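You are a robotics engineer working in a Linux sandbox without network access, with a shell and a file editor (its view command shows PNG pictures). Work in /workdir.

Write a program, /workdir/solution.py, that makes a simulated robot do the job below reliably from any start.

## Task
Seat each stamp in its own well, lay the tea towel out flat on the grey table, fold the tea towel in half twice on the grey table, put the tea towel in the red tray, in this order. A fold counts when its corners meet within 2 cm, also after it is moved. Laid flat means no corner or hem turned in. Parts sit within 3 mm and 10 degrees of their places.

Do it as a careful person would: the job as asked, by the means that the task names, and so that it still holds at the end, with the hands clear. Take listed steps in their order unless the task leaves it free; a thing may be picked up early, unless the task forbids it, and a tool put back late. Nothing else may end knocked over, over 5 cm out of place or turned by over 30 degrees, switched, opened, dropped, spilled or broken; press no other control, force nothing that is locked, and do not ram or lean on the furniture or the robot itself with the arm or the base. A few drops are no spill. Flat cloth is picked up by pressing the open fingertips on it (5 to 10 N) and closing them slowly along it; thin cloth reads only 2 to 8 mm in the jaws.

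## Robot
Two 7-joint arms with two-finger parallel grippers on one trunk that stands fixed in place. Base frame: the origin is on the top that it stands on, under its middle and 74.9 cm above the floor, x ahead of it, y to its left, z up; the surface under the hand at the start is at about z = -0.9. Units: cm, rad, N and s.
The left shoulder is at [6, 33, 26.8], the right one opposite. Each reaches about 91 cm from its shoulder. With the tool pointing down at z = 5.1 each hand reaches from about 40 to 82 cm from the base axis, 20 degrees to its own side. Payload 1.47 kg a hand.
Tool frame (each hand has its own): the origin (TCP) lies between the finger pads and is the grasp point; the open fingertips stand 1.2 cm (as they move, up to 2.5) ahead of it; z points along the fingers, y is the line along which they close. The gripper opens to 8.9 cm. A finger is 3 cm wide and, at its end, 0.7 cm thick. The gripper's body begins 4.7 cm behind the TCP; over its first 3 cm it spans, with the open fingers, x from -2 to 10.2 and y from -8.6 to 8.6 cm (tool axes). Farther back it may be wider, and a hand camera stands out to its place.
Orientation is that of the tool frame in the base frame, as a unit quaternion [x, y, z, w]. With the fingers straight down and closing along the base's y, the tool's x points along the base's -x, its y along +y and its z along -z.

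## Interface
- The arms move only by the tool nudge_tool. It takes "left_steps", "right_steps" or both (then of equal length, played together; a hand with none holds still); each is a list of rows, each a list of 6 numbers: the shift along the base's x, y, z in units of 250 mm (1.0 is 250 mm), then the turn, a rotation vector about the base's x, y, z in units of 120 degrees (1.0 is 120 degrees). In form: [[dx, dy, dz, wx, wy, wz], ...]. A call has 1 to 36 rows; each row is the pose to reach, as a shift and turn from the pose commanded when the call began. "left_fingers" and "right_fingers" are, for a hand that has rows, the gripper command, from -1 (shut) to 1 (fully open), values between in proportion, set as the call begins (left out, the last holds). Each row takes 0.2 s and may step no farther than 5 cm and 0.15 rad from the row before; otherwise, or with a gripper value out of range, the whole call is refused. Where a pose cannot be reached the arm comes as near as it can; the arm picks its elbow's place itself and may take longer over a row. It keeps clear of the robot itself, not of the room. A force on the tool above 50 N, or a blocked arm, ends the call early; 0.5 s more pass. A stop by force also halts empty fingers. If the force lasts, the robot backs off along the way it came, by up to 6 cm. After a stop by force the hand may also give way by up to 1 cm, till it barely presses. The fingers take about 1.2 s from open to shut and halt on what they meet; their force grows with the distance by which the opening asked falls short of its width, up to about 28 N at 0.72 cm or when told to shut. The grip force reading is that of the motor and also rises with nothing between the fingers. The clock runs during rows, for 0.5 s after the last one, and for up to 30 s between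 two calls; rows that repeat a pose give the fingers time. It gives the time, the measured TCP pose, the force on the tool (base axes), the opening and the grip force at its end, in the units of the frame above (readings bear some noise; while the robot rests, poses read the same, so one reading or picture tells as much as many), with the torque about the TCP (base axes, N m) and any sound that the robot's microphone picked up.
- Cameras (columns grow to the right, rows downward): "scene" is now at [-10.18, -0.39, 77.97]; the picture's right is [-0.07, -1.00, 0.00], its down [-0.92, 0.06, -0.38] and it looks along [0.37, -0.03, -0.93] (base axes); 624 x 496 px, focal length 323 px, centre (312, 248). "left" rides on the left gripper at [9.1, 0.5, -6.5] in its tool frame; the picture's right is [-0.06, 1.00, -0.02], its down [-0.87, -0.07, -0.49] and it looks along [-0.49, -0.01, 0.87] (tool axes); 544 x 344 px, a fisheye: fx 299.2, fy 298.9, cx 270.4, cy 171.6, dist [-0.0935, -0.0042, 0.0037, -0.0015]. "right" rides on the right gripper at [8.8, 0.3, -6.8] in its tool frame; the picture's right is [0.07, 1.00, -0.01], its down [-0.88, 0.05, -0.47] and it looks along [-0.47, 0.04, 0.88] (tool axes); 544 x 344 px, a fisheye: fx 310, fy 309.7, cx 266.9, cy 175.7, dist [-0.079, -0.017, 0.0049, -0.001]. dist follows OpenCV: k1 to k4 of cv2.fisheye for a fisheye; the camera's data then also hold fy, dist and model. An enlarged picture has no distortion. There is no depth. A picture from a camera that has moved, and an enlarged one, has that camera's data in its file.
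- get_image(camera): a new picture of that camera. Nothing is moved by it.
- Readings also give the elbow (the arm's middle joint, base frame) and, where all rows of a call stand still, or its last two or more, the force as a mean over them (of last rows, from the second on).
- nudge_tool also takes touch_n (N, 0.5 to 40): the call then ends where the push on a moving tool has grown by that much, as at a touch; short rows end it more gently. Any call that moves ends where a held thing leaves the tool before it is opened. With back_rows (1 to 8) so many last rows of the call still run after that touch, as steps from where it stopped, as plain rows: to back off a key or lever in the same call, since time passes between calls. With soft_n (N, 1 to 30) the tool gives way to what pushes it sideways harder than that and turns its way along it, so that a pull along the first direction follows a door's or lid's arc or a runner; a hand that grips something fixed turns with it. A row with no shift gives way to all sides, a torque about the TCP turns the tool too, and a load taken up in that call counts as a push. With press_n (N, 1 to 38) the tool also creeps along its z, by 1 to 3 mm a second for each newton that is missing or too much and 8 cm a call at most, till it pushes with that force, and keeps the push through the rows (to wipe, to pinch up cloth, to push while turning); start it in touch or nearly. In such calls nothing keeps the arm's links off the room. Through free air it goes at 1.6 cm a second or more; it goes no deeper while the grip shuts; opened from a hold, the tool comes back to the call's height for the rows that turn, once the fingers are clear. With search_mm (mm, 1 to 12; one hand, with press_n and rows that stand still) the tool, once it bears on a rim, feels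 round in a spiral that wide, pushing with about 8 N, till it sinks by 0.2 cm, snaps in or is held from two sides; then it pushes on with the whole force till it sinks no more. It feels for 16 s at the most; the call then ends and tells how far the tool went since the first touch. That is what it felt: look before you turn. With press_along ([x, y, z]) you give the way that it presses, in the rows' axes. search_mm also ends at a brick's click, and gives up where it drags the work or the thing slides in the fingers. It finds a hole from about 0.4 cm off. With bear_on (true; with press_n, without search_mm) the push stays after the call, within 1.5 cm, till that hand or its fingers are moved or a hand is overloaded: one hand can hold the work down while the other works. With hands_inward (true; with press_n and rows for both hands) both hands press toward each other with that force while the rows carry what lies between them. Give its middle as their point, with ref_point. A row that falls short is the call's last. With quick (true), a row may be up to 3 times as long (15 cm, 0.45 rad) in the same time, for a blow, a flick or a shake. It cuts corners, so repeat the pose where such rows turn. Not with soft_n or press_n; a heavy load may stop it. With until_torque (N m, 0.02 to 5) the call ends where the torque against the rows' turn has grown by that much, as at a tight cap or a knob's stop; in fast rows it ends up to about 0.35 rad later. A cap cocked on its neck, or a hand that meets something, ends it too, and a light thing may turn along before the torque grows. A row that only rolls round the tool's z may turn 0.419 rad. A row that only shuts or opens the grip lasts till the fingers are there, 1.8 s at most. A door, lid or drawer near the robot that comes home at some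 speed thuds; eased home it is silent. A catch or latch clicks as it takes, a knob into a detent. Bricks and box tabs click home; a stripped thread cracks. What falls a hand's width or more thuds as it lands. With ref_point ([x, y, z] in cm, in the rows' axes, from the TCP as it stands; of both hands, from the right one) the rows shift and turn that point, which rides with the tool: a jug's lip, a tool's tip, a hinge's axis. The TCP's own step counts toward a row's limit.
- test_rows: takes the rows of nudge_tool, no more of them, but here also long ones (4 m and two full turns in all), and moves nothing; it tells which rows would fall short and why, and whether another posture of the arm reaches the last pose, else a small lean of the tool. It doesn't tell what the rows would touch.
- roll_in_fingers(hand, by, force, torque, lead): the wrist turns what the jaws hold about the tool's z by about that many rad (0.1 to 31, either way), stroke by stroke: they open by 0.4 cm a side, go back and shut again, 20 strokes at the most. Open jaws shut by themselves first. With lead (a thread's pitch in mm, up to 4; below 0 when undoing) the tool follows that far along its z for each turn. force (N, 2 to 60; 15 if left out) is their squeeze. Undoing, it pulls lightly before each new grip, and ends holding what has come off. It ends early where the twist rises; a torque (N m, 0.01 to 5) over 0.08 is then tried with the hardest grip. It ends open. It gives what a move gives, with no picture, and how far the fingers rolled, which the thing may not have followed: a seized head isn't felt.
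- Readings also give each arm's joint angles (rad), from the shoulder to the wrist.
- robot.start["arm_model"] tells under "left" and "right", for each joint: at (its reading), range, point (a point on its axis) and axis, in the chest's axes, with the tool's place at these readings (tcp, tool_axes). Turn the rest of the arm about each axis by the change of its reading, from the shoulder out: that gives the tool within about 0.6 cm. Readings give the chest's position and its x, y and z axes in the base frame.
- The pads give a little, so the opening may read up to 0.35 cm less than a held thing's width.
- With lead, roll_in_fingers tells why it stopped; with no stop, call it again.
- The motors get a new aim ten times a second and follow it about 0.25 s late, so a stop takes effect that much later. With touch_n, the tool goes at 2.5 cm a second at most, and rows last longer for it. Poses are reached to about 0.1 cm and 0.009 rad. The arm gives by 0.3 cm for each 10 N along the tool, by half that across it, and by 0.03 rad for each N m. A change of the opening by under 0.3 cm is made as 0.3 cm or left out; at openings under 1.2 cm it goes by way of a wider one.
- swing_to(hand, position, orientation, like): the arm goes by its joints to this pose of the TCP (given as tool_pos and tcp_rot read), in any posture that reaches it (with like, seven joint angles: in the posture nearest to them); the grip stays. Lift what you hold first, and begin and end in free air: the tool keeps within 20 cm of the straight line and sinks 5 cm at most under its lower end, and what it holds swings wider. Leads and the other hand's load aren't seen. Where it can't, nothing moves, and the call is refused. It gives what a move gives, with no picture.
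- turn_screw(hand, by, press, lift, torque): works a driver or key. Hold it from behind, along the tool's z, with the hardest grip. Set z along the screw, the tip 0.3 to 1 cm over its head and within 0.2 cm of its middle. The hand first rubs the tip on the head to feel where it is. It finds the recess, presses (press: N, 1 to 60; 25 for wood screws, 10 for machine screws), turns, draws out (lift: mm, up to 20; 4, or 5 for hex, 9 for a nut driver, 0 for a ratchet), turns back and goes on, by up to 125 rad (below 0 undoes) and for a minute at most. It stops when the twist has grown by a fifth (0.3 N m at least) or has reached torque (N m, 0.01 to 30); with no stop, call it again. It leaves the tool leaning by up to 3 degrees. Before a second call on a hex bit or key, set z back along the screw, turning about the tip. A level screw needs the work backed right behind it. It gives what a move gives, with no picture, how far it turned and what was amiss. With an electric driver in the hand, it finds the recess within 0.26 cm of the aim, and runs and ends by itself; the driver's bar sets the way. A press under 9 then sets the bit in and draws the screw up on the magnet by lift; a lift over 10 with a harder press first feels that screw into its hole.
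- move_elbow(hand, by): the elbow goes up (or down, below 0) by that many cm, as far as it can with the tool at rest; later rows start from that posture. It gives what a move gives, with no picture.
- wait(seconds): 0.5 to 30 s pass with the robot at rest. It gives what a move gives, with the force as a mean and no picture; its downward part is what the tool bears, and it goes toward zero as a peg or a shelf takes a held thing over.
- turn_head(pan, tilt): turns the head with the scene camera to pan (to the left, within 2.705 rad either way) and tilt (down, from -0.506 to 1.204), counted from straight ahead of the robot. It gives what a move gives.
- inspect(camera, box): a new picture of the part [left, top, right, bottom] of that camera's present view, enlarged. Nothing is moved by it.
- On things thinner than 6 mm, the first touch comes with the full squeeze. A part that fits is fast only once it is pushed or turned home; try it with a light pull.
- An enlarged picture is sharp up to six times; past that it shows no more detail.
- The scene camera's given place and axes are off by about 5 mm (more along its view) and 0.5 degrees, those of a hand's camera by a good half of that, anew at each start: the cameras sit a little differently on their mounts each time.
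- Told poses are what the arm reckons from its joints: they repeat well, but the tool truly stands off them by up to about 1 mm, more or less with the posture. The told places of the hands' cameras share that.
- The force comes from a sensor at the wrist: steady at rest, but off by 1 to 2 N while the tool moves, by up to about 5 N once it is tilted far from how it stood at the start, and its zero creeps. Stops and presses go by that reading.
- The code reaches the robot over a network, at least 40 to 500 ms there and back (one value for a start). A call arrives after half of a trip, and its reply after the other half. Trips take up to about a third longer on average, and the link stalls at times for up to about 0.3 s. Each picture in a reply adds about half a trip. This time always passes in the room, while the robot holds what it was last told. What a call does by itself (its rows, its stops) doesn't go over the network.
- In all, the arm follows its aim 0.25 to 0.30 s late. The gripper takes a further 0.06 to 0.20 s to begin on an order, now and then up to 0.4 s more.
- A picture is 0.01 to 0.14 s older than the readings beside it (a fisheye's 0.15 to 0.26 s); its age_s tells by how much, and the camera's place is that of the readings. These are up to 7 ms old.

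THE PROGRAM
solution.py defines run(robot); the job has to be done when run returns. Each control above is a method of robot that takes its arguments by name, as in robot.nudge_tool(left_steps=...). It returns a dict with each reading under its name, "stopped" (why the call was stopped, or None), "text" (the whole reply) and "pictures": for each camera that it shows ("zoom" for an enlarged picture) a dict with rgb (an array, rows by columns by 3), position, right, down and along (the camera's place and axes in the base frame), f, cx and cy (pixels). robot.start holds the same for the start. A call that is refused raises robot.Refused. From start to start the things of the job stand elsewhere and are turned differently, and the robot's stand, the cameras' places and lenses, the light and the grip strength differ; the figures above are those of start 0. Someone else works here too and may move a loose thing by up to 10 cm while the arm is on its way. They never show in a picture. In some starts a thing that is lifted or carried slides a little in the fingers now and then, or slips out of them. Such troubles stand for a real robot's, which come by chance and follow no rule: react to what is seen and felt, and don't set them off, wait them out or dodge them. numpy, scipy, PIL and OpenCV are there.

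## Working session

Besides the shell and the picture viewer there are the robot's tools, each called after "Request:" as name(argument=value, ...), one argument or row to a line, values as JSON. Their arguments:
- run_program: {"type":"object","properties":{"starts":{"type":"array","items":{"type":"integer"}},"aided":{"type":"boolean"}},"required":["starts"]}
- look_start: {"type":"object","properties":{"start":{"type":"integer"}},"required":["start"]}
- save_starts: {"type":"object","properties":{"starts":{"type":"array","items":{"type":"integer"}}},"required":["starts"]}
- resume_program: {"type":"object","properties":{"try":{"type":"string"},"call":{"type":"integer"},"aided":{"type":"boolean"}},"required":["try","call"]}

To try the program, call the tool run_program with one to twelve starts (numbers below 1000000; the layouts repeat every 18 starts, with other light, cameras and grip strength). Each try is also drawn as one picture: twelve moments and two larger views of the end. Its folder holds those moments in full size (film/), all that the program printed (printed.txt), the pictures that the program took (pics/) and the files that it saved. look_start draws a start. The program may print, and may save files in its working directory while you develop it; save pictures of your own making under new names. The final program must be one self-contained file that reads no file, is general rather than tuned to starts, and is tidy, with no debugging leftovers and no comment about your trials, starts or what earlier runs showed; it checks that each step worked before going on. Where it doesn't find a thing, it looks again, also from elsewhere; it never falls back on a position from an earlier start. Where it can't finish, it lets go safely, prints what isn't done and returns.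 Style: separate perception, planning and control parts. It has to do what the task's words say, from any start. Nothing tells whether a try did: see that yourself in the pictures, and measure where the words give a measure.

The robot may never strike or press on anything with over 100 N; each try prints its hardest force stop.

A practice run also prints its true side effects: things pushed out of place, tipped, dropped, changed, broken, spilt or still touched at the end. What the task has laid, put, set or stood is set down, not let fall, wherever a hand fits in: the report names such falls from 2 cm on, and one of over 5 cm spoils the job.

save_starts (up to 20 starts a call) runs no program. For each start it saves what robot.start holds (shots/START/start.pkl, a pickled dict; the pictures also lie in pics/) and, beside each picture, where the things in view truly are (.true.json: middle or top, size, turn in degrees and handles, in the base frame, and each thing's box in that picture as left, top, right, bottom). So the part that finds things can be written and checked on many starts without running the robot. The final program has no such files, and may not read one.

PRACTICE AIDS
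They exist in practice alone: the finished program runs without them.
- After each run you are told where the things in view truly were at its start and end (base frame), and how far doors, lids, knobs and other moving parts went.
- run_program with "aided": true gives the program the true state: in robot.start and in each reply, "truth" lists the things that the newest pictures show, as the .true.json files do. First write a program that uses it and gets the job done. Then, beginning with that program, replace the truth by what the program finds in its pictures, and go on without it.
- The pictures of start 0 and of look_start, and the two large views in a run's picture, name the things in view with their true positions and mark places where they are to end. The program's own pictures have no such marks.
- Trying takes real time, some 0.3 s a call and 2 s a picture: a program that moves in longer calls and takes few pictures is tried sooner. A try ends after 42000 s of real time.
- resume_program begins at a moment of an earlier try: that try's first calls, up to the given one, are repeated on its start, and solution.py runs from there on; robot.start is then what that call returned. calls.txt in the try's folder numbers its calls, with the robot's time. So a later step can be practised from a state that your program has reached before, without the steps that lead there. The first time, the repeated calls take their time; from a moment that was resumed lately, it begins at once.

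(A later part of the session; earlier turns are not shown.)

```bash
cd /workdir && cat src/h_job.py
```

```text
# ======================================================================================
# The job: getting to know the workplace
# ======================================================================================

TOUCH_GIVE = 0.12     # how far the arm gives at a light touch


class Bench:
    """The robot at its table, and what it has found out about both."""

    def __init__(self, robot):
        self.arms = Arms(robot)
        self.cameras = Cameras(self.arms)
        self.table = None     # its outline
        self.board = None     # the outline of the board under the stamp holder
        self.z = 0.0          # the table's height

    def over(self, p, height):
        return at(p, self.z + height)

    def park(self, hands=HANDS):
        self.arms.move({hand: Pose(self.over((46, 30 * SIDE[hand]), 24), 0.6 * SIDE[hand]) for hand in hands})

    def overview(self, camera="scene"):
        return self.cameras.plan(camera, self.over((38, 0), 0), np.array([34, 70]), 0.25)

    def get_to_know(self):
        self.park()
        plan = self.overview()
        bare = bare_table(plan)
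        if plan.area(bare) < 1000:
            raise Setback("the table is not in sight")
        self.table = find_table(plan)
        self.arms.wall = self.table.edge(-1)
        holder = find_holder(plan, (self.table.depth(plan.xy) > 9) & (plan.xy[..., 1] < 10))
        if holder:
            self.board = board_under(holder)
            bare &= self.board.depth(plan.xy) < 0
        spot = free_spot(plan, bare & (plan.xy[..., 0] > 18), (28, -14))
        for hand in HANDS:
            own = self.overview(hand)
            where = plan.grown(bare, -3) & own.seen & (own.light > 0.7 * np.median(own.light[bare & own.seen]))
            self.cameras.greys[hand] = tuple(np.median(chroma(own.rgb[where]), 1))
        self._feel_table("right", spot)

    def _feel_table(self, hand, spot):
        arms = self.arms
        arms.move({hand: [Pose(self.over(spot, height), azimuth(hand, spot)) for height in (14, TIP + 1.5)]}, opening=0)
        if not arms.shift([hand], -4 * UP, step=0.2, touch_n=3):
            raise Setback("the table was not felt")
        self.z = (arms.position(hand) + TIP * arms.axes(hand)[:, 2])[2] + TOUCH_GIVE
        arms.go(hand, self.over(spot, 14), opening=FULL_OPENING)


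# ======================================================================================
# The job: the stamps
# ======================================================================================

class Stamps:
    """Seats each stamp in its well, with the right hand."""

    HAND = "right"

    def __init__(self, bench):
        self.bench, self.arms, self.cameras = bench, bench.arms, bench.cameras
        self.holder = None    # its top face
        self.seated = {}      # the faces of the stamps that were seen to sit in their wells

    def run(self):
        self._measure_holder()
        tries = dict.fromkeys(SHAPES, 0)
        while True:
            stamps, spare = self._survey()
            wells = self._inspect_holder(stamps)
            stamps.update(self.seated)
            waiting = [shape for shape in stamps if shape not in self.seated and tries[shape] < 6]
            if not waiting:
                break
            shape = min(waiting, key=lambda one: (tries[one], *awkwardness(one, stamps, wells, self.holder)))
            aside = wells.get(shape, stamps[shape])._replace(centre=at(spare, self.holder.centre[2]), lean=np.zeros(2))
            with suppress(Setback):
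                hold = self._pick(shape, stamps[shape], wells.get(shape, aside))
                if shape not in wells or not self._seat(hold, wells[shape], knobs_around(shape, stamps), tries[shape]):
                    self._carry(hold, aside, knobs_around(shape, stamps))
            tries[shape] += 1
            self._let_go()
        if len(self.seated) < len(SHAPES):
            raise Setback("not seated: " + ", ".join(shape.name for shape in SHAPES if shape not in self.seated))

    def _view(self, target, distance, slant, reach, cell, yaw=0.0, lean=(0.0, 0.0), opening=FULL_OPENING):
        self.arms.move({self.HAND: viewpoint(self.HAND, target, distance, slant, yaw, lean)}, opening=opening)
        return self.cameras.plan(self.HAND, target, reach, cell)

    def _wide_views(self):
        """Plans of the board and then of the table around it, with the cells that lie on the table."""
        targets = [(38, -35), (30, -35), (48, -15), (48, -52), (28, -12), (25, -52), (42, 8)]
        for target in ([self.bench.board.point(0.2, 0)] if self.bench.board else []) + targets:
            plan = self._view(self.bench.over(target, 2), 36, 0.36, np.array([19, 23]), 0.1)
            yield plan, self.bench.table.depth(plan.xy) > -1

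    def _measure_holder(self):
        """See the wells from all sides; that tells where they are and how the camera sits."""
        for plan, on_table in self._wide_views():
            box = find_holder(plan, on_table)
            if not box:
                continue
            sightings = []
            for distance, yaw, lean in ((25, -1.7, (0, 0)), (22, 0, (0, 0.45)), (19, 0, (0, 0)), (32, 0, (-0.4, 0)),
                                        (22, 0, (0, -0.45)), (25, 1.7, (0, 0))):
                close = self._view(self.bench.over(box.centre, 2), distance, 0.35, 10.5, 0.04, yaw, lean)
                sightings.append((close.view, find_wells(close)))
            if sum(len(wells) > 1 for _, wells in sightings) < 4:
                continue
            error, places, misfit = calibrate(sightings)
            if misfit < 2:
                self.cameras.errors[self.HAND] = error
                self.holder = holder_face(places, sightings, error)
                self.bench.board = board_under(box)
                return
        raise Setback("the stamp holder was not found")

    def _survey(self):
        """Where the holder and the stamps are now, and a spare place to put one down."""
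        stamps, spare = {}, None
        for plan, on_table in self._wide_views():
            if spare is None:
                box = find_holder(plan, on_table)
                if box:
                    self.holder = self.holder._replace(centre=at(box.centre, self.holder.centre[2]), yaw=box.yaw)
                    self.bench.board = board_under(box)
                grey = on_table & plan.seen & (np.abs(plan.yellow + 0.04) < 0.08) & (np.abs(plan.red) < 0.08)
                spare = free_spot(plan, plan.closed(grey, 0.3), self.bench.board.point(0.3, 0), 4.5)
            stamps = {**find_stamps(plan, on_table, self.holder.scale), **stamps}
            if all(shape in stamps or shape in self.seated for shape in SHAPES):
                break
        return stamps, spare

    def _inspect_holder(self, stamps):
        """Look at the holder until each well is seen empty or with its stamp seated. Gives the empty ones."""
        holder, wells, sightings = self.holder, {}, {shape: [] for shape in SHAPES}
        height = (BASE_HEIGHT - WELL_DEPTH) * holder.scale
        for yaw, lean in ((0, (0, 0)), (0, (0, 0.45)), (0, (0, -0.45)), (1.5, (0, 0))):
            plan = self._view(holder.centre, 22 + 2 * yaw, 0.3, 11, 0.04, yaw, lean)
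            wells = {**find_wells(plan, holder), **wells}
            self.seated = {shape: face for shape, face in self.seated.items() if shape not in wells}
            for shape in stamps.keys() - wells.keys() - self.seated.keys():
                place = at(stamps[shape].centre, holder.centre[2] + height)
                sightings[shape] += filter(None, [sight_stamp(Plan(plan.view, place, 3.5, 0.03, plan.grey, False), shape)])
                face = locate_stamp(shape, sightings[shape], holder.scale)
                if face and sits_in_well(face, holder):
                    self.seated[shape] = face
            if len(wells) + len(self.seated) == len(SHAPES):
                break
        return wells

    def _pick(self, shape, stamp, goal):
        """Look at the stamp from above and from the side, and take it by its knob."""
        arms, hand, scale = self.arms, self.HAND, self.holder.scale
        hold, stamp = plan_hold(hand, shape, stamp._replace(lean=np.zeros(2)), goal)
        above = sight_stamp(self._view(stamp.centre, 16, 0.2, 3.5, 0.02, hold.pose(stamp).yaw, opening=3.4), shape)
        if above is None:
            raise Setback("the stamp has gone")
        seen = fit_face(shape, [above], match_face(shape, above, scale, PLAY, 0.5), PLAY, height=0.5, lean=0.1)
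        hold, seen = plan_hold(hand, shape, seen._replace(lean=np.zeros(2)), goal)
        arms.move({hand: hold.pose(seen, 3.6)})
        stamp = locate_stamp(shape, [above, sight_stamp(self.cameras.plan(hand, seen.centre, 3.2, 0.02), shape)], scale)
        if stamp is None:
            raise Setback("the stamp has moved")
        hold, stamp = plan_hold(hand, shape, stamp, goal)
        arms.move({hand: hold.pose(stamp, 2.9)}, step=2, opening=2.9)
        if arms.move({hand: hold.pose(stamp)}, step=0.5, touch_n=5):
            if (self._held_face(hold).centre - stamp.centre) @ stamp.up > 0.8:
                raise Setback("the fingers met something")
        arms.stay([hand], 0)
        self._check_hold()
        return hold

    def _check_hold(self):
        if not 0.9 < self.arms.opening(self.HAND) < 2.2:
            raise Setback("the stamp is not in the fingers")

    def _held_face(self, hold):
        return hold.face(self.arms.position(self.HAND), self.arms.axes(self.HAND), self.holder.scale)

    def _carry(self, hold, goal, knobs):
        """Take the stamp to just over the goal, as low as the other stamps allow."""
        start, rise = self._held_face(hold), BASE_HEIGHT * goal.scale + 1.3
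        turn = low_detour(start.centre[:2], goal.centre[:2], knobs)
        z = max(goal.centre[2] + rise + (KNOB_HEIGHT * goal.scale if turn is None else 0), start.centre[2] + 1.2)
        way = [start._replace(centre=at(start.centre, z), lean=goal.lean), goal._replace(centre=at(goal.centre, z))]
        if turn is not None:
            way.insert(1, goal._replace(centre=at(turn, z)))
        self.arms.move({self.HAND: [hold.pose(start, 1.0)] + [hold.pose(face) for face in way] + [hold.pose(goal, rise)]},
                       step=1.8)
        self._check_hold()

    def _seat(self, hold, well, knobs, earlier_tries):
        """Lower the stamp into its well, feeling for it if it lands on the rim. Tells whether it went in."""
        def depth():
            return BASE_HEIGHT * well.scale - (self._held_face(hold).centre - well.centre) @ well.up

        self._carry(hold, well, knobs)
        self.arms.move({self.HAND: hold.pose(well, -0.3)}, step=0.25, touch_n=3)
        touched = depth()
        if touched < 0.52 + 0.1 * earlier_tries:
            self.arms.stay([self.HAND], rows=2, press_n=6, search_mm=4, press_along=[0, 0, -1])
        return depth() > min(0.52, touched + 0.35)

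    def _let_go(self):
        """Set down what is still held, open and rise."""
        arms, hand = self.arms, self.HAND
        if hand in arms.gripping and arms.opening(hand) > 0.5 and arms.force(hand)[2] < 1.5:
            with suppress(Setback):
                arms.shift([hand], -7 * UP, step=0.3, touch_n=3)
        arms.stay([hand], 2.8)
        arms.shift([hand], 4 * UP, step=2)
```

```bash
cd /workdir && cat src/i_towel.py
```

```text
# ======================================================================================
# The job: the tray and the towel
# ======================================================================================

PINCH_OPENING = 4.5
EDGE_INSET = 2.1


class Tray:
    """Slides the tray with the left hand: out of the towel's way, to where both hands reach it, and home."""

    HAND = "left"

    def __init__(self, bench):
        self.bench, self.arms = bench, bench.arms
        self.home = None
        self.yaw = 0.0        # about where its long side points; this tells its two ends apart

    def find(self):
        """Its outline, as the hand's camera sees it."""
        self.bench.park()
        rough = find_tray(self.bench.cameras.plan("scene", self.bench.over((42, 30), 0), np.array([27, 34]), 0.2))
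        for target in ([rough.centre] if rough else []) + [(42, 36), (42, 20)]:
            target = self.bench.over(target, 0)
            self.arms.move({self.HAND: viewpoint(self.HAND, target, 46, 0.36)}, opening=FULL_OPENING)
            box = find_tray(self.bench.cameras.plan(self.HAND, target, np.array([24, 30]), 0.15))
            if box:
                box = box.lengthwise(self.yaw)
                self.yaw = box.yaw
                return box
        raise Setback("the tray was not found")

    def make_room(self, up_to):
        """Slide it to the left, in line with the table, so that its right wall stands at that y."""
        table, home = self.bench.table, self.find()
        self.home = home
        if home.corners()[:, 1].min() < up_to - 1:
            y = min(up_to + home.size[1] / 2, table.point(0.5, 1)[1] - 4 - home.size[1] / 2)
            self._slide(home, np.array([home.centre[0], y]), table.yaw, (0, -1))

    def present(self, centre):
        return self._slide(self.find(), centre, np.pi / 2, (0, -1))

    def put_back(self):
        return self._slide(self.find(), self.home.centre, self.home.yaw, (1, 0))

    def _slide(self, box, centre, yaw, wall):
        """Take the tray by the middle of that wall and slide it. Gives where it then stands."""
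        arms, hand, over = self.arms, self.HAND, self.bench.over
        grip, twist = 0.98 * np.array(wall), -wall[0] * np.pi / 2
        for _ in range(4):
            way = [box._replace(centre=box.centre + share * (centre - box.centre), yaw=box.yaw + share * (yaw - box.yaw))
                   for share in (0.25, 0.5, 0.75, 1.0)]
            if norm(way[-1].corners() - box.corners()).max() < 2:
                return box
            with suppress(Setback):
                arms.move({hand: [Pose(over(box.point(*grip), z), box.yaw + twist) for z in (12, 6.2)]}, opening=3.2)
                if not arms.shift([hand], -2.1 * UP, step=0.5, touch_n=5):
                    arms.stay([hand], 0)
                    self.yaw = way[1].yaw
                    arms.move({hand: [Pose(over(stop.point(*grip), 4.1), stop.yaw + twist) for stop in way]}, step=2)
            arms.stay([hand], 2.5)
            arms.shift([hand], 10 * UP)
            box = self.find()
        raise Setback("the tray does not slide")


class Towel:
    """Ways to see and to handle the towel, in a lane between the board and the tray."""

    def __init__(self, bench):
        self.bench, self.arms, self.cameras, self.over = bench, bench.arms, bench.cameras, bench.over
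        self.lane = max(bench.board.corners()[:, 1].max() + TOWEL_LENGTH / 2 + 3.5, 0.0)
        self.edge = bench.table.edge(1).x_at(self.lane)
        self.released = np.array([self.edge, self.lane])      # where the fingers last let go of it

    def outline(self, plan):
        allowed = (self.bench.table.depth(plan.xy) > 1) & (self.bench.board.depth(plan.xy) < 0.5)
        mask = towel_mask(plan, allowed & ~plan.grown(tray_mask(plan), 0.45))
        if plan.area(mask) < 8:
            raise Setback("the towel is not in sight")
        return plan.outline(mask)

    def look(self, camera="scene"):
        plan = self.cameras.plan(camera, self.over((37, self.lane + 2), 0), np.array([29, 33]), 0.125)
        outline = self.outline(plan)
        return outline, find_corners(plan, outline)

    def measure(self, middle):
        """See the flat or folded towel from straight above, with the camera that was calibrated."""
        self.bench.park()
        target = self.over(middle, 0.2)
        self.arms.move({"right": viewpoint("right", target, 48, 0.36, 0.0, (0.36, 0))}, opening=FULL_OPENING)
        return fit_sheet(self.outline(self.cameras.plan("right", target, np.array([22, 28]), 0.1)))

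    def pair(self, middle, height, span, across=np.pi / 2, yaws=(0.0, 0.0), lean=(0.0, 0.0)):
        """Poses for both hands; across is the heading from the right to the left one, and yaws count from it."""
        return {hand: Pose(self.over(middle + SIDE[hand] * span / 2 * direction(across), height), across + yaw, lean)
                for hand, yaw in zip(HANDS, yaws)}

    def through(self, *pairs, **options):
        return self.arms.move({hand: [pair[hand] for pair in pairs] for hand in HANDS}, **options)

    def holds(self, hand):
        return hand in self.arms.gripping and self.arms.opening(hand) > 0.04

    def check(self, hands=HANDS):
        if not all(self.holds(hand) for hand in hands):
            raise Setback("the towel is not in the fingers")

    def carry(self, *pairs, step=3.0):
        self.through(*pairs, step=step)
        self.check()

    def pinch(self, hands):
        """Press the open fingertips on the cloth, close them along it and lift. Tells whether it is held."""
        arms = self.arms
        arms.stay(hands, rows=3, press_n=10)
        arms.stay(hands, 1.25, press_n=10)
        arms.stay(hands, 0.5)
        with suppress(Setback):
            arms.shift(hands, 0.3 * UP, opening=0)
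            arms.stay(hands, 0, rows=2)
            arms.shift(hands, 1.5 * UP, step=1)
        return all(self.holds(hand) for hand in hands)

    def unpinch(self, hands):
        """Open the fingers while they press, which draws the pinched ridge flat again."""
        self.released = np.mean([self.arms.position(hand)[:2] for hand in hands], 0)
        self.arms.stay(hands, rows=2, press_n=5)
        self.arms.stay(hands, 3.0, press_n=5)
        self.arms.stay(hands, 6.0, rows=2, press_n=5)

    def set_down(self, hand):
        """Lay what the hand holds down in the lane."""
        place = np.clip(self.arms.position(hand)[:2], (22, self.lane - 17), (self.edge - 8, self.lane + 20))
        with suppress(Setback):
            self.arms.go(hand, self.over(place, 4.0), step=3)
            self.unpinch([hand])
        self.arms.stay([hand], 6.0)
        self.arms.shift([hand], 10 * UP, step=3)

    def let_go(self):
        """Put down whatever is held and park the hands."""
        for hand in sorted(HANDS, key=self.holds):
            if self.holds(hand):
                self.set_down(hand)
            else:
                self.arms.stay([hand], PINCH_OPENING)
                self.arms.shift([hand], max(0.0, 14 - self.arms.position(hand)[2]) * UP)
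            self.bench.park([hand])


class Spreading(Towel):
    """Lays the towel out flat: by the two corners of a long hem it is drawn over the table's edge."""

    def run(self):
        """Gives the flat towel's outline."""
        for attempt in range(6):
            with suppress(Setback):
                self._take_long_hem(attempt)
                self._lay_down()
                return self._smooth()
            self.let_go()
        raise Setback("the towel does not lie flat")

    def _abreast(self, x, height, span, yaws=(0.0, 0.0), lean=0.0, aside=0.0):
        """The hands on either side of the lane, in line with the table's edge."""
        yaw = self.bench.table.yaw
        middle = (self.edge, self.lane) + turned((x - self.edge, aside), yaw) + (0, 20 * yaw)
        return self.pair(middle, height, span, np.pi / 2 + yaw, np.subtract(yaws, np.pi / 2), (lean, 0.0))

    def _take_long_hem(self, earlier_tries):
        """Get hold of one corner, and fan the towel out so that its neighbour on a long hem comes free."""
        first = first_corner(*self.look(), self.released)
        hand, other, side = first.hand, OTHER[first.hand], SIDE[first.hand]
        self._take(hand, first)
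        tail = self._hang_out(hand) if earlier_tries or not first.true else self._turn_heap(hand)
        if not first.true:
            raise Setback("no corner was free")
        end = loose_end(self.look()[0], tail)
        twist = np.pi if end.outward[0] > -0.3 else 0.0
        self._take(other, end, twist)
        self._fan_out(hand, np.array([-0.63, np.pi / 2 - twist])[::side] * side)
        second = partner(self.look()[1], hand, self.arms.position(hand))
        if second is None:
            raise Setback("no long hem was found")
        self._take(other, second)

    def _take(self, hand, corner, twist=0.0):
        """Look at the corner from close by and pinch it."""
        def pose(height):
            place, yaw = corner_grip(corner)
            return Pose(self.over(place, height), yaw + twist)

        for _ in range(3):
            self.arms.move({hand: pose(13)}, opening=PINCH_OPENING)
            plan = self.cameras.plan(hand, self.over(corner.tip, 0.1), 10, 0.08)
            corner = seen_again(corner, plan, self.outline(plan))
            if corner is None:
                raise Setback("the corner has moved")
            self.arms.move({hand: pose(3.1)}, step=3)
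            if self.pinch([hand]):
                return
        raise Setback("the towel cannot be pinched")

    def _turn_heap(self, hand):
        """Drag the held corner round to the hand's own side. Gives the direction in which the far end lies."""
        side = SIDE[hand]
        self.arms.move({hand: [Pose(self.over((21, self.lane + 10 * side), 7), 0.4 * side),
                               Pose(self.over((31, self.lane + 23 * side), 9), -0.1 * side)]}, step=3)
        self.check([hand])
        return 1.0, -0.2 * side

    def _hang_out(self, hand):
        """Let the towel hang and trail it along the lane. Gives the direction in which the far end lies."""
        side = SIDE[hand]
        self.arms.move({hand: [Pose(self.over(self.arms.position(hand), 12)), Pose(self.over((30, self.lane), 38)),
                               Pose(self.over((18, self.lane - 4 * side), 55), -1.7 * side)]}, step=4)
        self.arms.stay([hand], rows=3)
        self.check([hand])
        self.arms.go(hand, self.over((58, self.lane + 14 * side), 22), -1.7 * side, step=3)
        self.check([hand])
        return -1.0, -0.4 * side

    def _fan_out(self, hand, yaws):
        """Stretch the towel between the hands and drag it broadside on; then only that hand holds on."""
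        def hold(x, height, lean=0.0):
            return self._abreast(x, height, span, yaws, lean, 2 + 3 * SIDE[hand])

        span, other = self._stretch(36, 32, yaws, 47, -0.2) - 1.5, OTHER[hand]
        self.carry(hold(26, 32, -0.4), step=2)
        self.arms.stay(HANDS, rows=3)
        self.carry(hold(33, 23, -0.3), hold(self.edge - 5, 9), step=2.5)
        self.arms.go(other, self.over(self.arms.position(other), 4.5))
        self.arms.stay([other], 6.0)
        self.arms.shift([other], 10 * UP, step=3)
        self.bench.park([other])

    def _stretch(self, x, height, yaws, most, lean=0.0):
        """Raise both hands, swing them round to the sides of the lane and draw the towel taut. Gives their span."""
        self.arms.move({hand: Pose(self.over(self.arms.position(hand), 16)) for hand in HANDS}, step=3.5)
        span = max(self.arms.span(), 24)
        self.carry(self._abreast(x, height, span, yaws, lean), step=3.5)
        self.through(self._abreast(x, height, max(most, span), yaws, lean), step=0.3, touch_n=2.5)
        self.check()
        return self.arms.span()

    def _lay_down(self):
        def hold(x, height, lean=0.0):
            return self._abreast(x, height, span, lean=lean)

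        span = self._stretch(48, 37, (0.0, 0.0), TOWEL_LENGTH + 1) - 0.7
        if not TOWEL_LENGTH - 12 < span < TOWEL_LENGTH - 0.5:
            raise Setback("this is not a long hem")
        end = self.edge - TOWEL_WIDTH - 2
        self.carry(hold(self.edge + 3, 36, 0.3), hold(self.edge + 3, 19, 0.3), step=2)
        self.carry(hold(self.edge - 12, 10), hold(end - 1.5, 6), hold(end + 0.5, 3.2), step=2.2)
        self.unpinch(HANDS)
        self.arms.shift(HANDS, np.array([-1.5, 0, 0]), step=0.5, press_n=4)
        self.arms.shift(HANDS, 6 * UP, step=3)

    def _smooth(self):
        """Stroke the wrinkles out, pull the towel square, and see that nothing is turned in."""
        sheet = self.measure((self.edge - TOWEL_WIDTH / 2 - 5, self.lane))
        for attempt in range(6):
            if sheet.lacking.max() > 11 or sheet.gaps.max() > 4:
                raise Setback("the towel did not open")
            strokes = (hem_strokes(sheet) if attempt < 3 else []) or squaring_strokes(sheet)
            if not strokes:
                break
            for left, right, by in strokes:
                self._pull(sheet.inside(left), sheet.inside(right), by)
            sheet = self.measure(sheet.point(0, 0))
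        if not lies_flat(sheet):
            raise Setback("a corner or a hem is turned in")
        return sheet

    def _pull(self, left, right, by):
        """Press the fingertips on two points of the towel and slide them apart."""
        arms, points = self.arms, dict(zip(HANDS, (left, right)))
        arms.move({hand: [Pose(self.over(points[hand], z), 0.0) for z in (7, 3.0)] for hand in HANDS},
                  step=3.5, opening=1.5)
        arms.stay(HANDS, rows=2, press_n=4)
        arms.move({hand: arms.shifted(hand, at(SIDE[hand] * by * unit(left - right), 0)) for hand in HANDS},
                  step=0.4, press_n=4)
        arms.shift(HANDS, 5 * UP)
        self.through(self._abreast(38, 10, 38))


class Folding(Towel):
    """Folds the towel: it is lifted by both ends of the fold's line and laid down with its halves together."""

    def first_fold(self, flat):
        middle, across = mirror_line(flat.corners[[0, 1]], flat.corners[[3, 2]])
        span = flat.size[0] - 2 * EDGE_INSET
        self._pinch_line(middle, span, across, (0.0, 0.0), 3.1)
        self.carry(self.pair(middle, 26, span, across), self.pair(np.array([38, self.lane - 16]), 26, span, 0.0))
        self.arms.stay(HANDS, rows=3)
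        way = ((-14, 22.5), (-5, 18), (10, 4.5), (11.5, 3.3))
        self.carry(*[self.pair(np.array([38, self.lane + y]), z, span, 0.0) for y, z in way], step=2)
        self.arms.stay(HANDS, 3.0)
        self.arms.shift(HANDS, np.array([0, 3.0, 0]), step=1)
        self.arms.shift(HANDS, 9 * UP)
        return self.measure((38, self.lane + 3))

    def second_fold(self, half):
        middle, across = mirror_line(half.corners[[1, 2]], half.corners[[0, 3]])
        span, back_to_back = 17.0, (0.0, -np.pi)
        middle = middle + (0.3, 0.0)
        self._pinch_line(middle, span, across, back_to_back, 3.3)
        start = np.array([50, self.lane - 6])
        self.carry(self.pair(middle, 20, span, across, back_to_back), self.pair(start, 20, span, yaws=back_to_back))
        way = ((2, 17), (9, 13.5), (19, 4.8), (20.5, 3.6))
        self.carry(*[self.pair(start - (x, 0), z, span, yaws=back_to_back) for x, z in way], step=2)
        self.arms.stay(HANDS, 2.5)
        self.arms.shift(HANDS, 9 * UP, step=2)
        return self.measure(start - (14, 0))

    def _pinch_line(self, middle, span, across, yaws, height):
        self.through(self.pair(middle, 14, span + 6, across, yaws), opening=PINCH_OPENING)
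        self.through(*[self.pair(middle, z, span, across, yaws) for z in (6, height)], step=3)
        self.pinch(HANDS)
        self.check()

    def put_in(self, tray, packet):
        """Take the packet by its standing fold and lay it into the tray, which stands crosswise."""
        def over_tray(x, z):
            return self.pair(tray.centre + turned((0, end - x), tray.yaw), z, 17.0, tray.yaw, back_to_back)

        back_to_back = (0.0, -np.pi)
        across = heading(packet.corners[1] - packet.corners[2])
        grip = packet.point(-1, 0) + 1.3 * direction(across - np.pi / 2)
        self.through(self.pair(grip, 14, 23, across, back_to_back), opening=PINCH_OPENING)
        self.through(*[self.pair(grip, z, 17, across, back_to_back) for z in (8, 3.7)], step=3)
        self.arms.stay(HANDS, 0)
        self.check()
        end = min(7.3, tray.size[1] / 2 - 3.6)
        self.carry(*[self.pair(grip + (x, 0), z, 17, across, back_to_back) for x, z in ((4, 12), (12, 22))], over_tray(15.5, 22))
        self.carry(*[over_tray(x, z) for x, z in ((14, 17.4), (8.5, 13.9), (1.5, 5.2), (0, 4.0))], step=2)
        self.arms.stay(HANDS, 2.3)
        self.arms.shift(HANDS, 9 * UP, step=2)
        self.bench.park()
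```

```bash
cd /workdir && cat dev/b.sh dev/dbg.py dev/e12.py dev/e13.py dev/e15.py dev/sl.sh dev/vw.py dev/ov.py
```

```text
cd /workdir; cat src/*.py dev/dbg.py "$@" > solution.py && python3 -c "
import ast;ast.parse(open('solution.py').read())"; date

# ---- dev wrappers
import builtins, pickle, traceback, time as _time
_log = open("log.txt", "a")
np.set_printoptions(precision=2, suppress=True, linewidth=200)
_S = dict(n=0, truth={}, t=0, views=[], tag="")
def log(*a): builtins.print(f"[{_S['n']} t={_S['t']:.0f}]", *a, file=_log, flush=True)
def _keep(r):
    for t in r.get("truth") or []: _S["truth"][(t["name"], "top" in t)] = t
def thing(name, top=None):
    T = _S["truth"]
    return T.get((name, bool(top))) or T.get((name, not top))
_call0 = Arms.call
def _call(self, name, **k):
    if _S["n"] == 0: _keep(self.robot.start)
    before = {a: b for a, b in self.readings.items() if a.startswith(("left", "right"))}
    r = _call0(self, name, **k)
    if "left_tool_pos" in r:
        with open("moves.pkl", "ab") as f: pickle.dump(dict(n=_S["n"] + 1, name=name, args=k, before=before, after={a: b for a, b in r.items() if a.startswith(("left", "right", "t", "stopped")) and a != "truth"}), f)
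    _S["n"] += 1; _keep(r); _S["t"] = r.get("t", _S["t"])
    if r.get("stopped") and "touch_n" not in k: log("  STOP", r["stopped"])
    if name == "inspect":
        p = dict(r["pictures"]["zoom"]); p["rgb"] = cv2.imencode(".png", np.asarray(p["rgb"]))[1]
        st = [f.name for f in traceback.extract_stack()[-7:-2]]
        p.update(n=_S["n"], cam=k["camera"], truth={a[0]: b for a, b in _S["truth"].items()}, stack=st, tag=_S["tag"],
                 readings={a: b for a, b in self.readings.items() if a.startswith(("left", "right"))})
        with open("views.pkl", "ab") as f: pickle.dump(p, f)
    return r
Arms.call = _call
_move0 = Arms.move
def _move(self, routes, *a, **k):
    s = _move0(self, routes, *a, **k)
    if not s and "press_n" not in k:
        for h, r in routes.items():
            g = r if isinstance(r, Pose) else r[-1]
            if norm(self.position(h) - g.position) > 0.6 or (g.yaw is not None and abs(wrap(self.yaw(h) - g.yaw)) > 0.1):
                log("  SHORT", h, np.array(g.position), g.yaw, "at", self.position(h), round(self.yaw(h), 2), traceback.extract_stack()[-2].name, traceback.extract_stack()[-3].name)
    return s
Arms.move = _move
def towel_log(tag):
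    t = thing("tea towel")
    if t: log(tag, "TRUE", t["own_corners"], t["lies_open"], t["top_z"])
_init0 = Arms.__init__
def _init(self, robot):
    if "arm_model" not in robot.start:
        r = dict(robot.wait(seconds=0.5)); r["arm_model"] = {'left': {'at': [0.65747, 0.05568, 0.19268, 1.67936, -0.0096, 1.40621, -2.29179], 'range': [[-3.05433, 3.05433], [-2.02458, 2.05949], [-3.05433, 3.05433], [-0.05236, 3.15905], [-3.05433, 3.05433], [-1.65806, 3.10669], [-3.05433, 3.05433]], 'point': [[6.0, 33.0, 0.0], [6.0, 33.0, 0.0], [7.29, 32.0, 29.26], [10.75, 28.06, 28.97], [33.91, 1.74, 31.05], [33.91, 1.74, 31.05], [38.91, -3.99, 21.36]], 'axis': [[0.0, 0.0, -1.0], [0.6111, 0.7916, 0.0], [-0.0441, 0.0341, -0.9984], [0.7511, 0.6601, -0.0107], [-0.65, 0.7423, 0.1626], [0.7522, 0.6589, -0.0012], [0.0001, 0.0017, 1.0]], 'slides': [False, False, False, False, False, False, False], 'tcp': [38.91, -4.01, 6.38], 'tool_axes': [[-1.0, 0.0016, 0.0001], [0.0016, 1.0, -0.0017], [-0.0001, -0.0017, -1.0]]}, 'right': {'at': [-1.01508, -0.46391, 0.53756, 2.215, 0.23824, 1.33954, 2.56092], 'range': [[-3.05433, 3.05433], [-2.02458, 2.05949], [-3.05433, 3.05433], [-0.05236, 3.15905], [-3.05433, 3.05433], [-1.65806, 3.10669], [-3.05433, 3.05433]], 'point': [[6.0, -33.0, 0.0], [6.0, -33.0, 0.0], [-0.92, -21.86, 26.21], [3.49, -23.87, 28.22], [33.81, -41.58, 27.69], [33.81, -41.58, 27.69], [40.16, -45.75, 17.99]], 'axis': [[0.0, 0.0, 1.0], [0.8495, 0.5276, 0.0], [-0.2361, 0.3802, 0.8943], [0.4881, 0.8422, -0.2291], [0.8137, -0.5341, -0.2296], [0.5488, 0.8359, 0.0005], [-0.0001, 0.0007, -1.0]], 'slides': [False, False, False, False, False, False, False], 'tcp': [40.16, -45.74, 3.01], 'tool_axes': [[-1.0, 0.0002, 0.0001], [0.0002, 1.0, 0.0007], [-0.0001, 0.0007, -1.0]]}}
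        robot.start.update(r)
    _init0(self, robot)
Arms.__init__ = _init

NAMES=dict(star='yellow star stamp',triangle='green triangle stamp',round='red round stamp',square='blue square stamp',hexagon='teal hexagon stamp',heart='pink heart stamp')
def _sb(self, *a):
    Exception.__init__(self, *a); log("SETBACK", *a, [f.name for f in traceback.extract_stack()[-4:-1]])
Setback.__init__ = _sb
def stamps_logged(b):
    s = Stamps(b)
    m0 = s._measure_holder
    def m():
        m0(); h = thing("wooden stamp holder"); e = b.cameras.errors["right"]; log("CAL", e[:3], np.degrees(e[3:]), s.holder)
        if h: log("holder err", s.holder.centre - h["centre"] - UP * h["size"][2] / 2, "scale", round(s.holder.scale / h["size"][0] * 17, 3), "tilt", np.degrees(s.holder.lean), h["tilt"])
    s._measure_holder = m
    p0 = s._pick
    def p(shape, stamp, goal):
        _S["tag"] = shape.name; h = p0(shape, stamp, goal); f = s._held_face(h)
        log("PICK", shape.name, f.centre, "tilt", round(np.degrees(norm(f.lean))), b.arms.opening("right"), "yaw", round(b.arms.yaw("right"), 2), "holder", s.holder.centre, round(s.holder.yaw, 2)); return h
    s._pick = p
    s0 = s._seat
    def se(hold, well, *a):
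        n = _S["n"]; r = s0(hold, well, *a); log("SEAT", r, s._held_face(hold).centre - well.centre, _S["n"] - n); return r
    s._seat = se
    global sits_in_well
    w0 = sits_in_well
    def sits_in_well(face, holder):
        r = w0(face, holder)
        if norm(face.centre - holder.centre) < 9: log("  SITS", r, (face.centre - holder.centre) @ holder.axes / holder.scale, face.lean, round(face.support, 2))
        return r
    s.run(); log("STAMPS DONE"); return s
def run(robot):
    b = Bench(robot); b.get_to_know(); t = thing("grey table", 1); log("table z", b.z, t and t["top"][2]); stamps_logged(b)
def wrap_log(cls, name, after=None):
    f = getattr(cls, name)
    def g(self, *a, **k):
        _S["tag"] = name; r = f(self, *a, **k)
        if after: after(self, r, *a)
        return r
    setattr(cls, name, g)
def corners_log(tag):
    t = thing("tea towel")
    if t:
        C = np.array(t["own_corners"]); log("  TRUE", tag, C.tolist(), t["lies_open"], t["top_z"], "d01 d32 d03 d12 d02 d13", [round(float(norm(C[i] - C[j])), 1) for i, j in ((0, 1), (3, 2), (0, 3), (1, 2), (0, 2), (1, 3))])
def _l(s, r, *a): log("LOOK", round(cv2.contourArea(r[0].astype(np.float32))), [(c.tip.round(1).tolist(), round(float(c.score), 2), c.hand[0]) for c in r[1] if c.score > 0.5]); corners_log("")
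wrap_log(Towel, "look", _l)
def _m(s, r, *a): log("SHEET", r.corners.astype(float).round(1).tolist(), "sides", r.sides, "skew", round(r.skew, 2), "gaps", r.gaps, "dent", round(r.dent, 2)); corners_log("")
wrap_log(Towel, "measure", _m)
wrap_log(Towel, "pinch", lambda s, r, hands: log("PINCH", r, [(h[0], s.arms.position(h).round(1).tolist(), s.arms.opening(h), s.arms.squeeze(h)) for h in hands]))
wrap_log(Spreading, "_stretch", lambda s, r, *a: log("SPAN", round(r, 1)))
wrap_log(Tray, "find", lambda s, r: log("TRAY", r.centre, r.size, round(np.degrees(r.yaw), 1)))
_STARTS = {(38.89, -4.04, 33.16): 0, (46.27, 1.46, 24.27): 1, (46.23, 0.24, 25.64): 2, (46.14, -4.04, 22.34): 3, (46.28, -1.77, 24.23): 4, (46.06, -4.23, 21.85): 5, (46.25, 0.55, 34.22): 6, (46.07, -4.55, 25.5): 7, (38.66, -6.2, 27.95): 8, (46.21, 2.55, 33.81): 9, (45.72, -7.22, 23.64): 10, (46.23, 2.26, 30.42): 11, (45.96, -5.36, 25.27): 12, (45.55, -8.31, 30.41): 13, (46.2, -2.3, 31.13): 14, (45.63, -7.84, 28.79): 15, (46.27, -0.93, 26.27): 16, (46.16, -3.18, 29.13): 17}
def start_no(robot): return min(_STARTS.items(), key=lambda kv: norm(np.array(kv[0]) - robot.start["left_tool_pos"]))[1]
def TC(b):
    b.arms.call("get_image", camera="scene"); return np.array(thing("tea towel")["own_corners"])
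_n0 = Arms._nudge
def _n1(self, steps, opening, options):
    r = _n0(self, steps, opening, options)
    if _S.get("trace"):
        self.call("get_image", camera="scene")
        log("  TR", opening, options.get("press_n"), [self.position(h).round(1).tolist() for h in HANDS], [self.opening(h) for h in HANDS], thing("tea towel")["own_corners"])
    return r
Arms._nudge = _n1
def spread(tag):
    C = np.array(thing("tea towel")["own_corners"]); log(tag, "d01 d32", norm(C[0] - C[1]).round(1), norm(C[3] - C[2]).round(1), "all", norm(C - C[:, None]).max().round(1))
def run(robot):
    try: run2(robot)
    except Exception as e: log("END", repr(e), traceback.format_exc()[-600:] if not isinstance(e, Setback) else "")
def run2(robot):
    k = start_no(robot)
    b = Bench(robot); b.get_to_know(); sp = Spreading(b); tray = Tray(b); a = b.arms; log("start", k, "lane", sp.lane, sp.edge, b.table.yaw)
    tray.make_room(sp.lane + 28); sheet = None
    for attempt in range(3):
        with suppress(Setback):
            sp._take_long_hem(attempt); sp._lay_down(); sheet = sp._smooth(); log("FLAT", attempt)
            if attempt: return
            if k not in (1, 7, 10): break
        sp.let_go(); sheet = None
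    if sheet is None: return
    f = Folding(b); half = f.first_fold(sheet); spread("FOLD1")
    _S["trace"] = True; packet = f.second_fold(half); _S["trace"] = False; spread("FOLD2")
    box = tray.present(np.array([40, sp.lane + 24])); packet = f.measure(packet.point(0, 0))
    _S["trace"] = True; f.put_in(box, packet); _S["trace"] = False; spread("IN"); tray.put_back(); spread("HOME")
# sl.sh RUN starts...: short logs
r=$1; shift
for s in "$@"; do echo "== $s"; grep -h "SPAN\|SETBACK\|SHEET\|END\|SHORT\|FLAT\|FOLD\| IN \|HOME\|DONE" runs/$(printf %03d $r)_start$s/log.txt | sed 's/SHEET \[\[.*\]\] sides/S/; s/ t=[0-9]*//; s/; the commanded pose is now the measured one//; s/\(\.[0-9]\)[0-9]*/\1/g; s/  */ /g' | cut -c1-130; done
"""vw.py RUN starts(comma|all) regex(on 'n cam tag stack') cols width [pick e.g. -1 or 0:3]"""
import sys,glob,re,pickle,cv2,numpy as np
sys.path.insert(0,'dev')
from mont import mont
def load(d):
    out=[]
    try:
        with open(d+'/views.pkl','rb') as f:
            while True:
                try: out.append(pickle.load(f))
                except EOFError: break
    except FileNotFoundError: pass
    return out
def dec(p):
    p=dict(p);p['rgb']=cv2.imdecode(p['rgb'],1);return p
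def dirs(run,starts='all'):
    ds=sorted(glob.glob(f'runs/{int(run):03d}_*'),key=lambda d:int(re.findall(r'start(\d+)',d)[0]))
    return ds if starts=='all' else [d for s in starts.split(',') for d in ds if re.findall(r'start(\d+)',d)[0]==s]
def key(p): return f"{p['n']} {p['cam']} {p['tag']} {' '.join(p['stack'])}"
if __name__=='__main__':
    ims=[]
    for d in dirs(sys.argv[1],sys.argv[2]):
        V=[p for p in load(d) if re.search(sys.argv[3],key(p))]
        if len(sys.argv)>6:
            s=sys.argv[6]; V=V[slice(*[int(x) if x else None for x in s.split(':')])] if ':' in s else V[int(s):][:1]
        for p in V:
            im=dec(p)['rgb'][...,::-1];w=int(sys.argv[5]);im=cv2.resize(im,(w,im.shape[0]*w//im.shape[1]),interpolation=cv2.INTER_AREA)
            cv2.putText(im,f"s{d.split('start')[1]} {p['n']} {p['cam'][0]} {p['tag']}",(3,12),0,0.42,(255,0,255),1);ims.append(im)
    print(len(ims));mont(ims,'out/m.png',int(sys.argv[4]))
"""ov.py RUN starts regex cols width [pick]: like vw.py, with the true corners drawn"""
import sys; sys.path.insert(0,'dev')
from lib import *
import vw
ims=[]
for d in vw.dirs(sys.argv[1],sys.argv[2]):
    V=[p for p in vw.load(d) if re.search(sys.argv[3],vw.key(p))]
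    if len(sys.argv)>6:
        s=sys.argv[6]; V=V[slice(*[int(x) if x else None for x in s.split(':')])] if ':' in s else [V[int(i)] for i in s.split(',') if -len(V)<=int(i)<len(V)]
    for p in V:
        v=View(vw.dec(p)); im=v.rgb[...,::-1]; w=int(sys.argv[5]); k=w/im.shape[1]
        im=cv2.resize(im,(w,int(im.shape[0]*k)),interpolation=cv2.INTER_AREA)
        t=p['truth'].get('tea towel')
        if t:
            for i,q in enumerate(v.project(np.array(t['own_corners']))*k):
                if np.abs(q).max()<3000:
                    q=tuple(int(a) for a in q); cv2.circle(im,q,2,(0,0,0),-1); cv2.putText(im,str(i),(q[0]+3,q[1]-3),0,0.45,(0,0,0),1)
        cv2.putText(im,f"s{d.split('start')[1]} {p['n']} {p['cam'][0]} {p['tag']}",(3,12),0,0.42,(255,0,255),1);ims.append(im)
print(len(ims));mont(ims,'out/m.png',int(sys.argv[4]))
```

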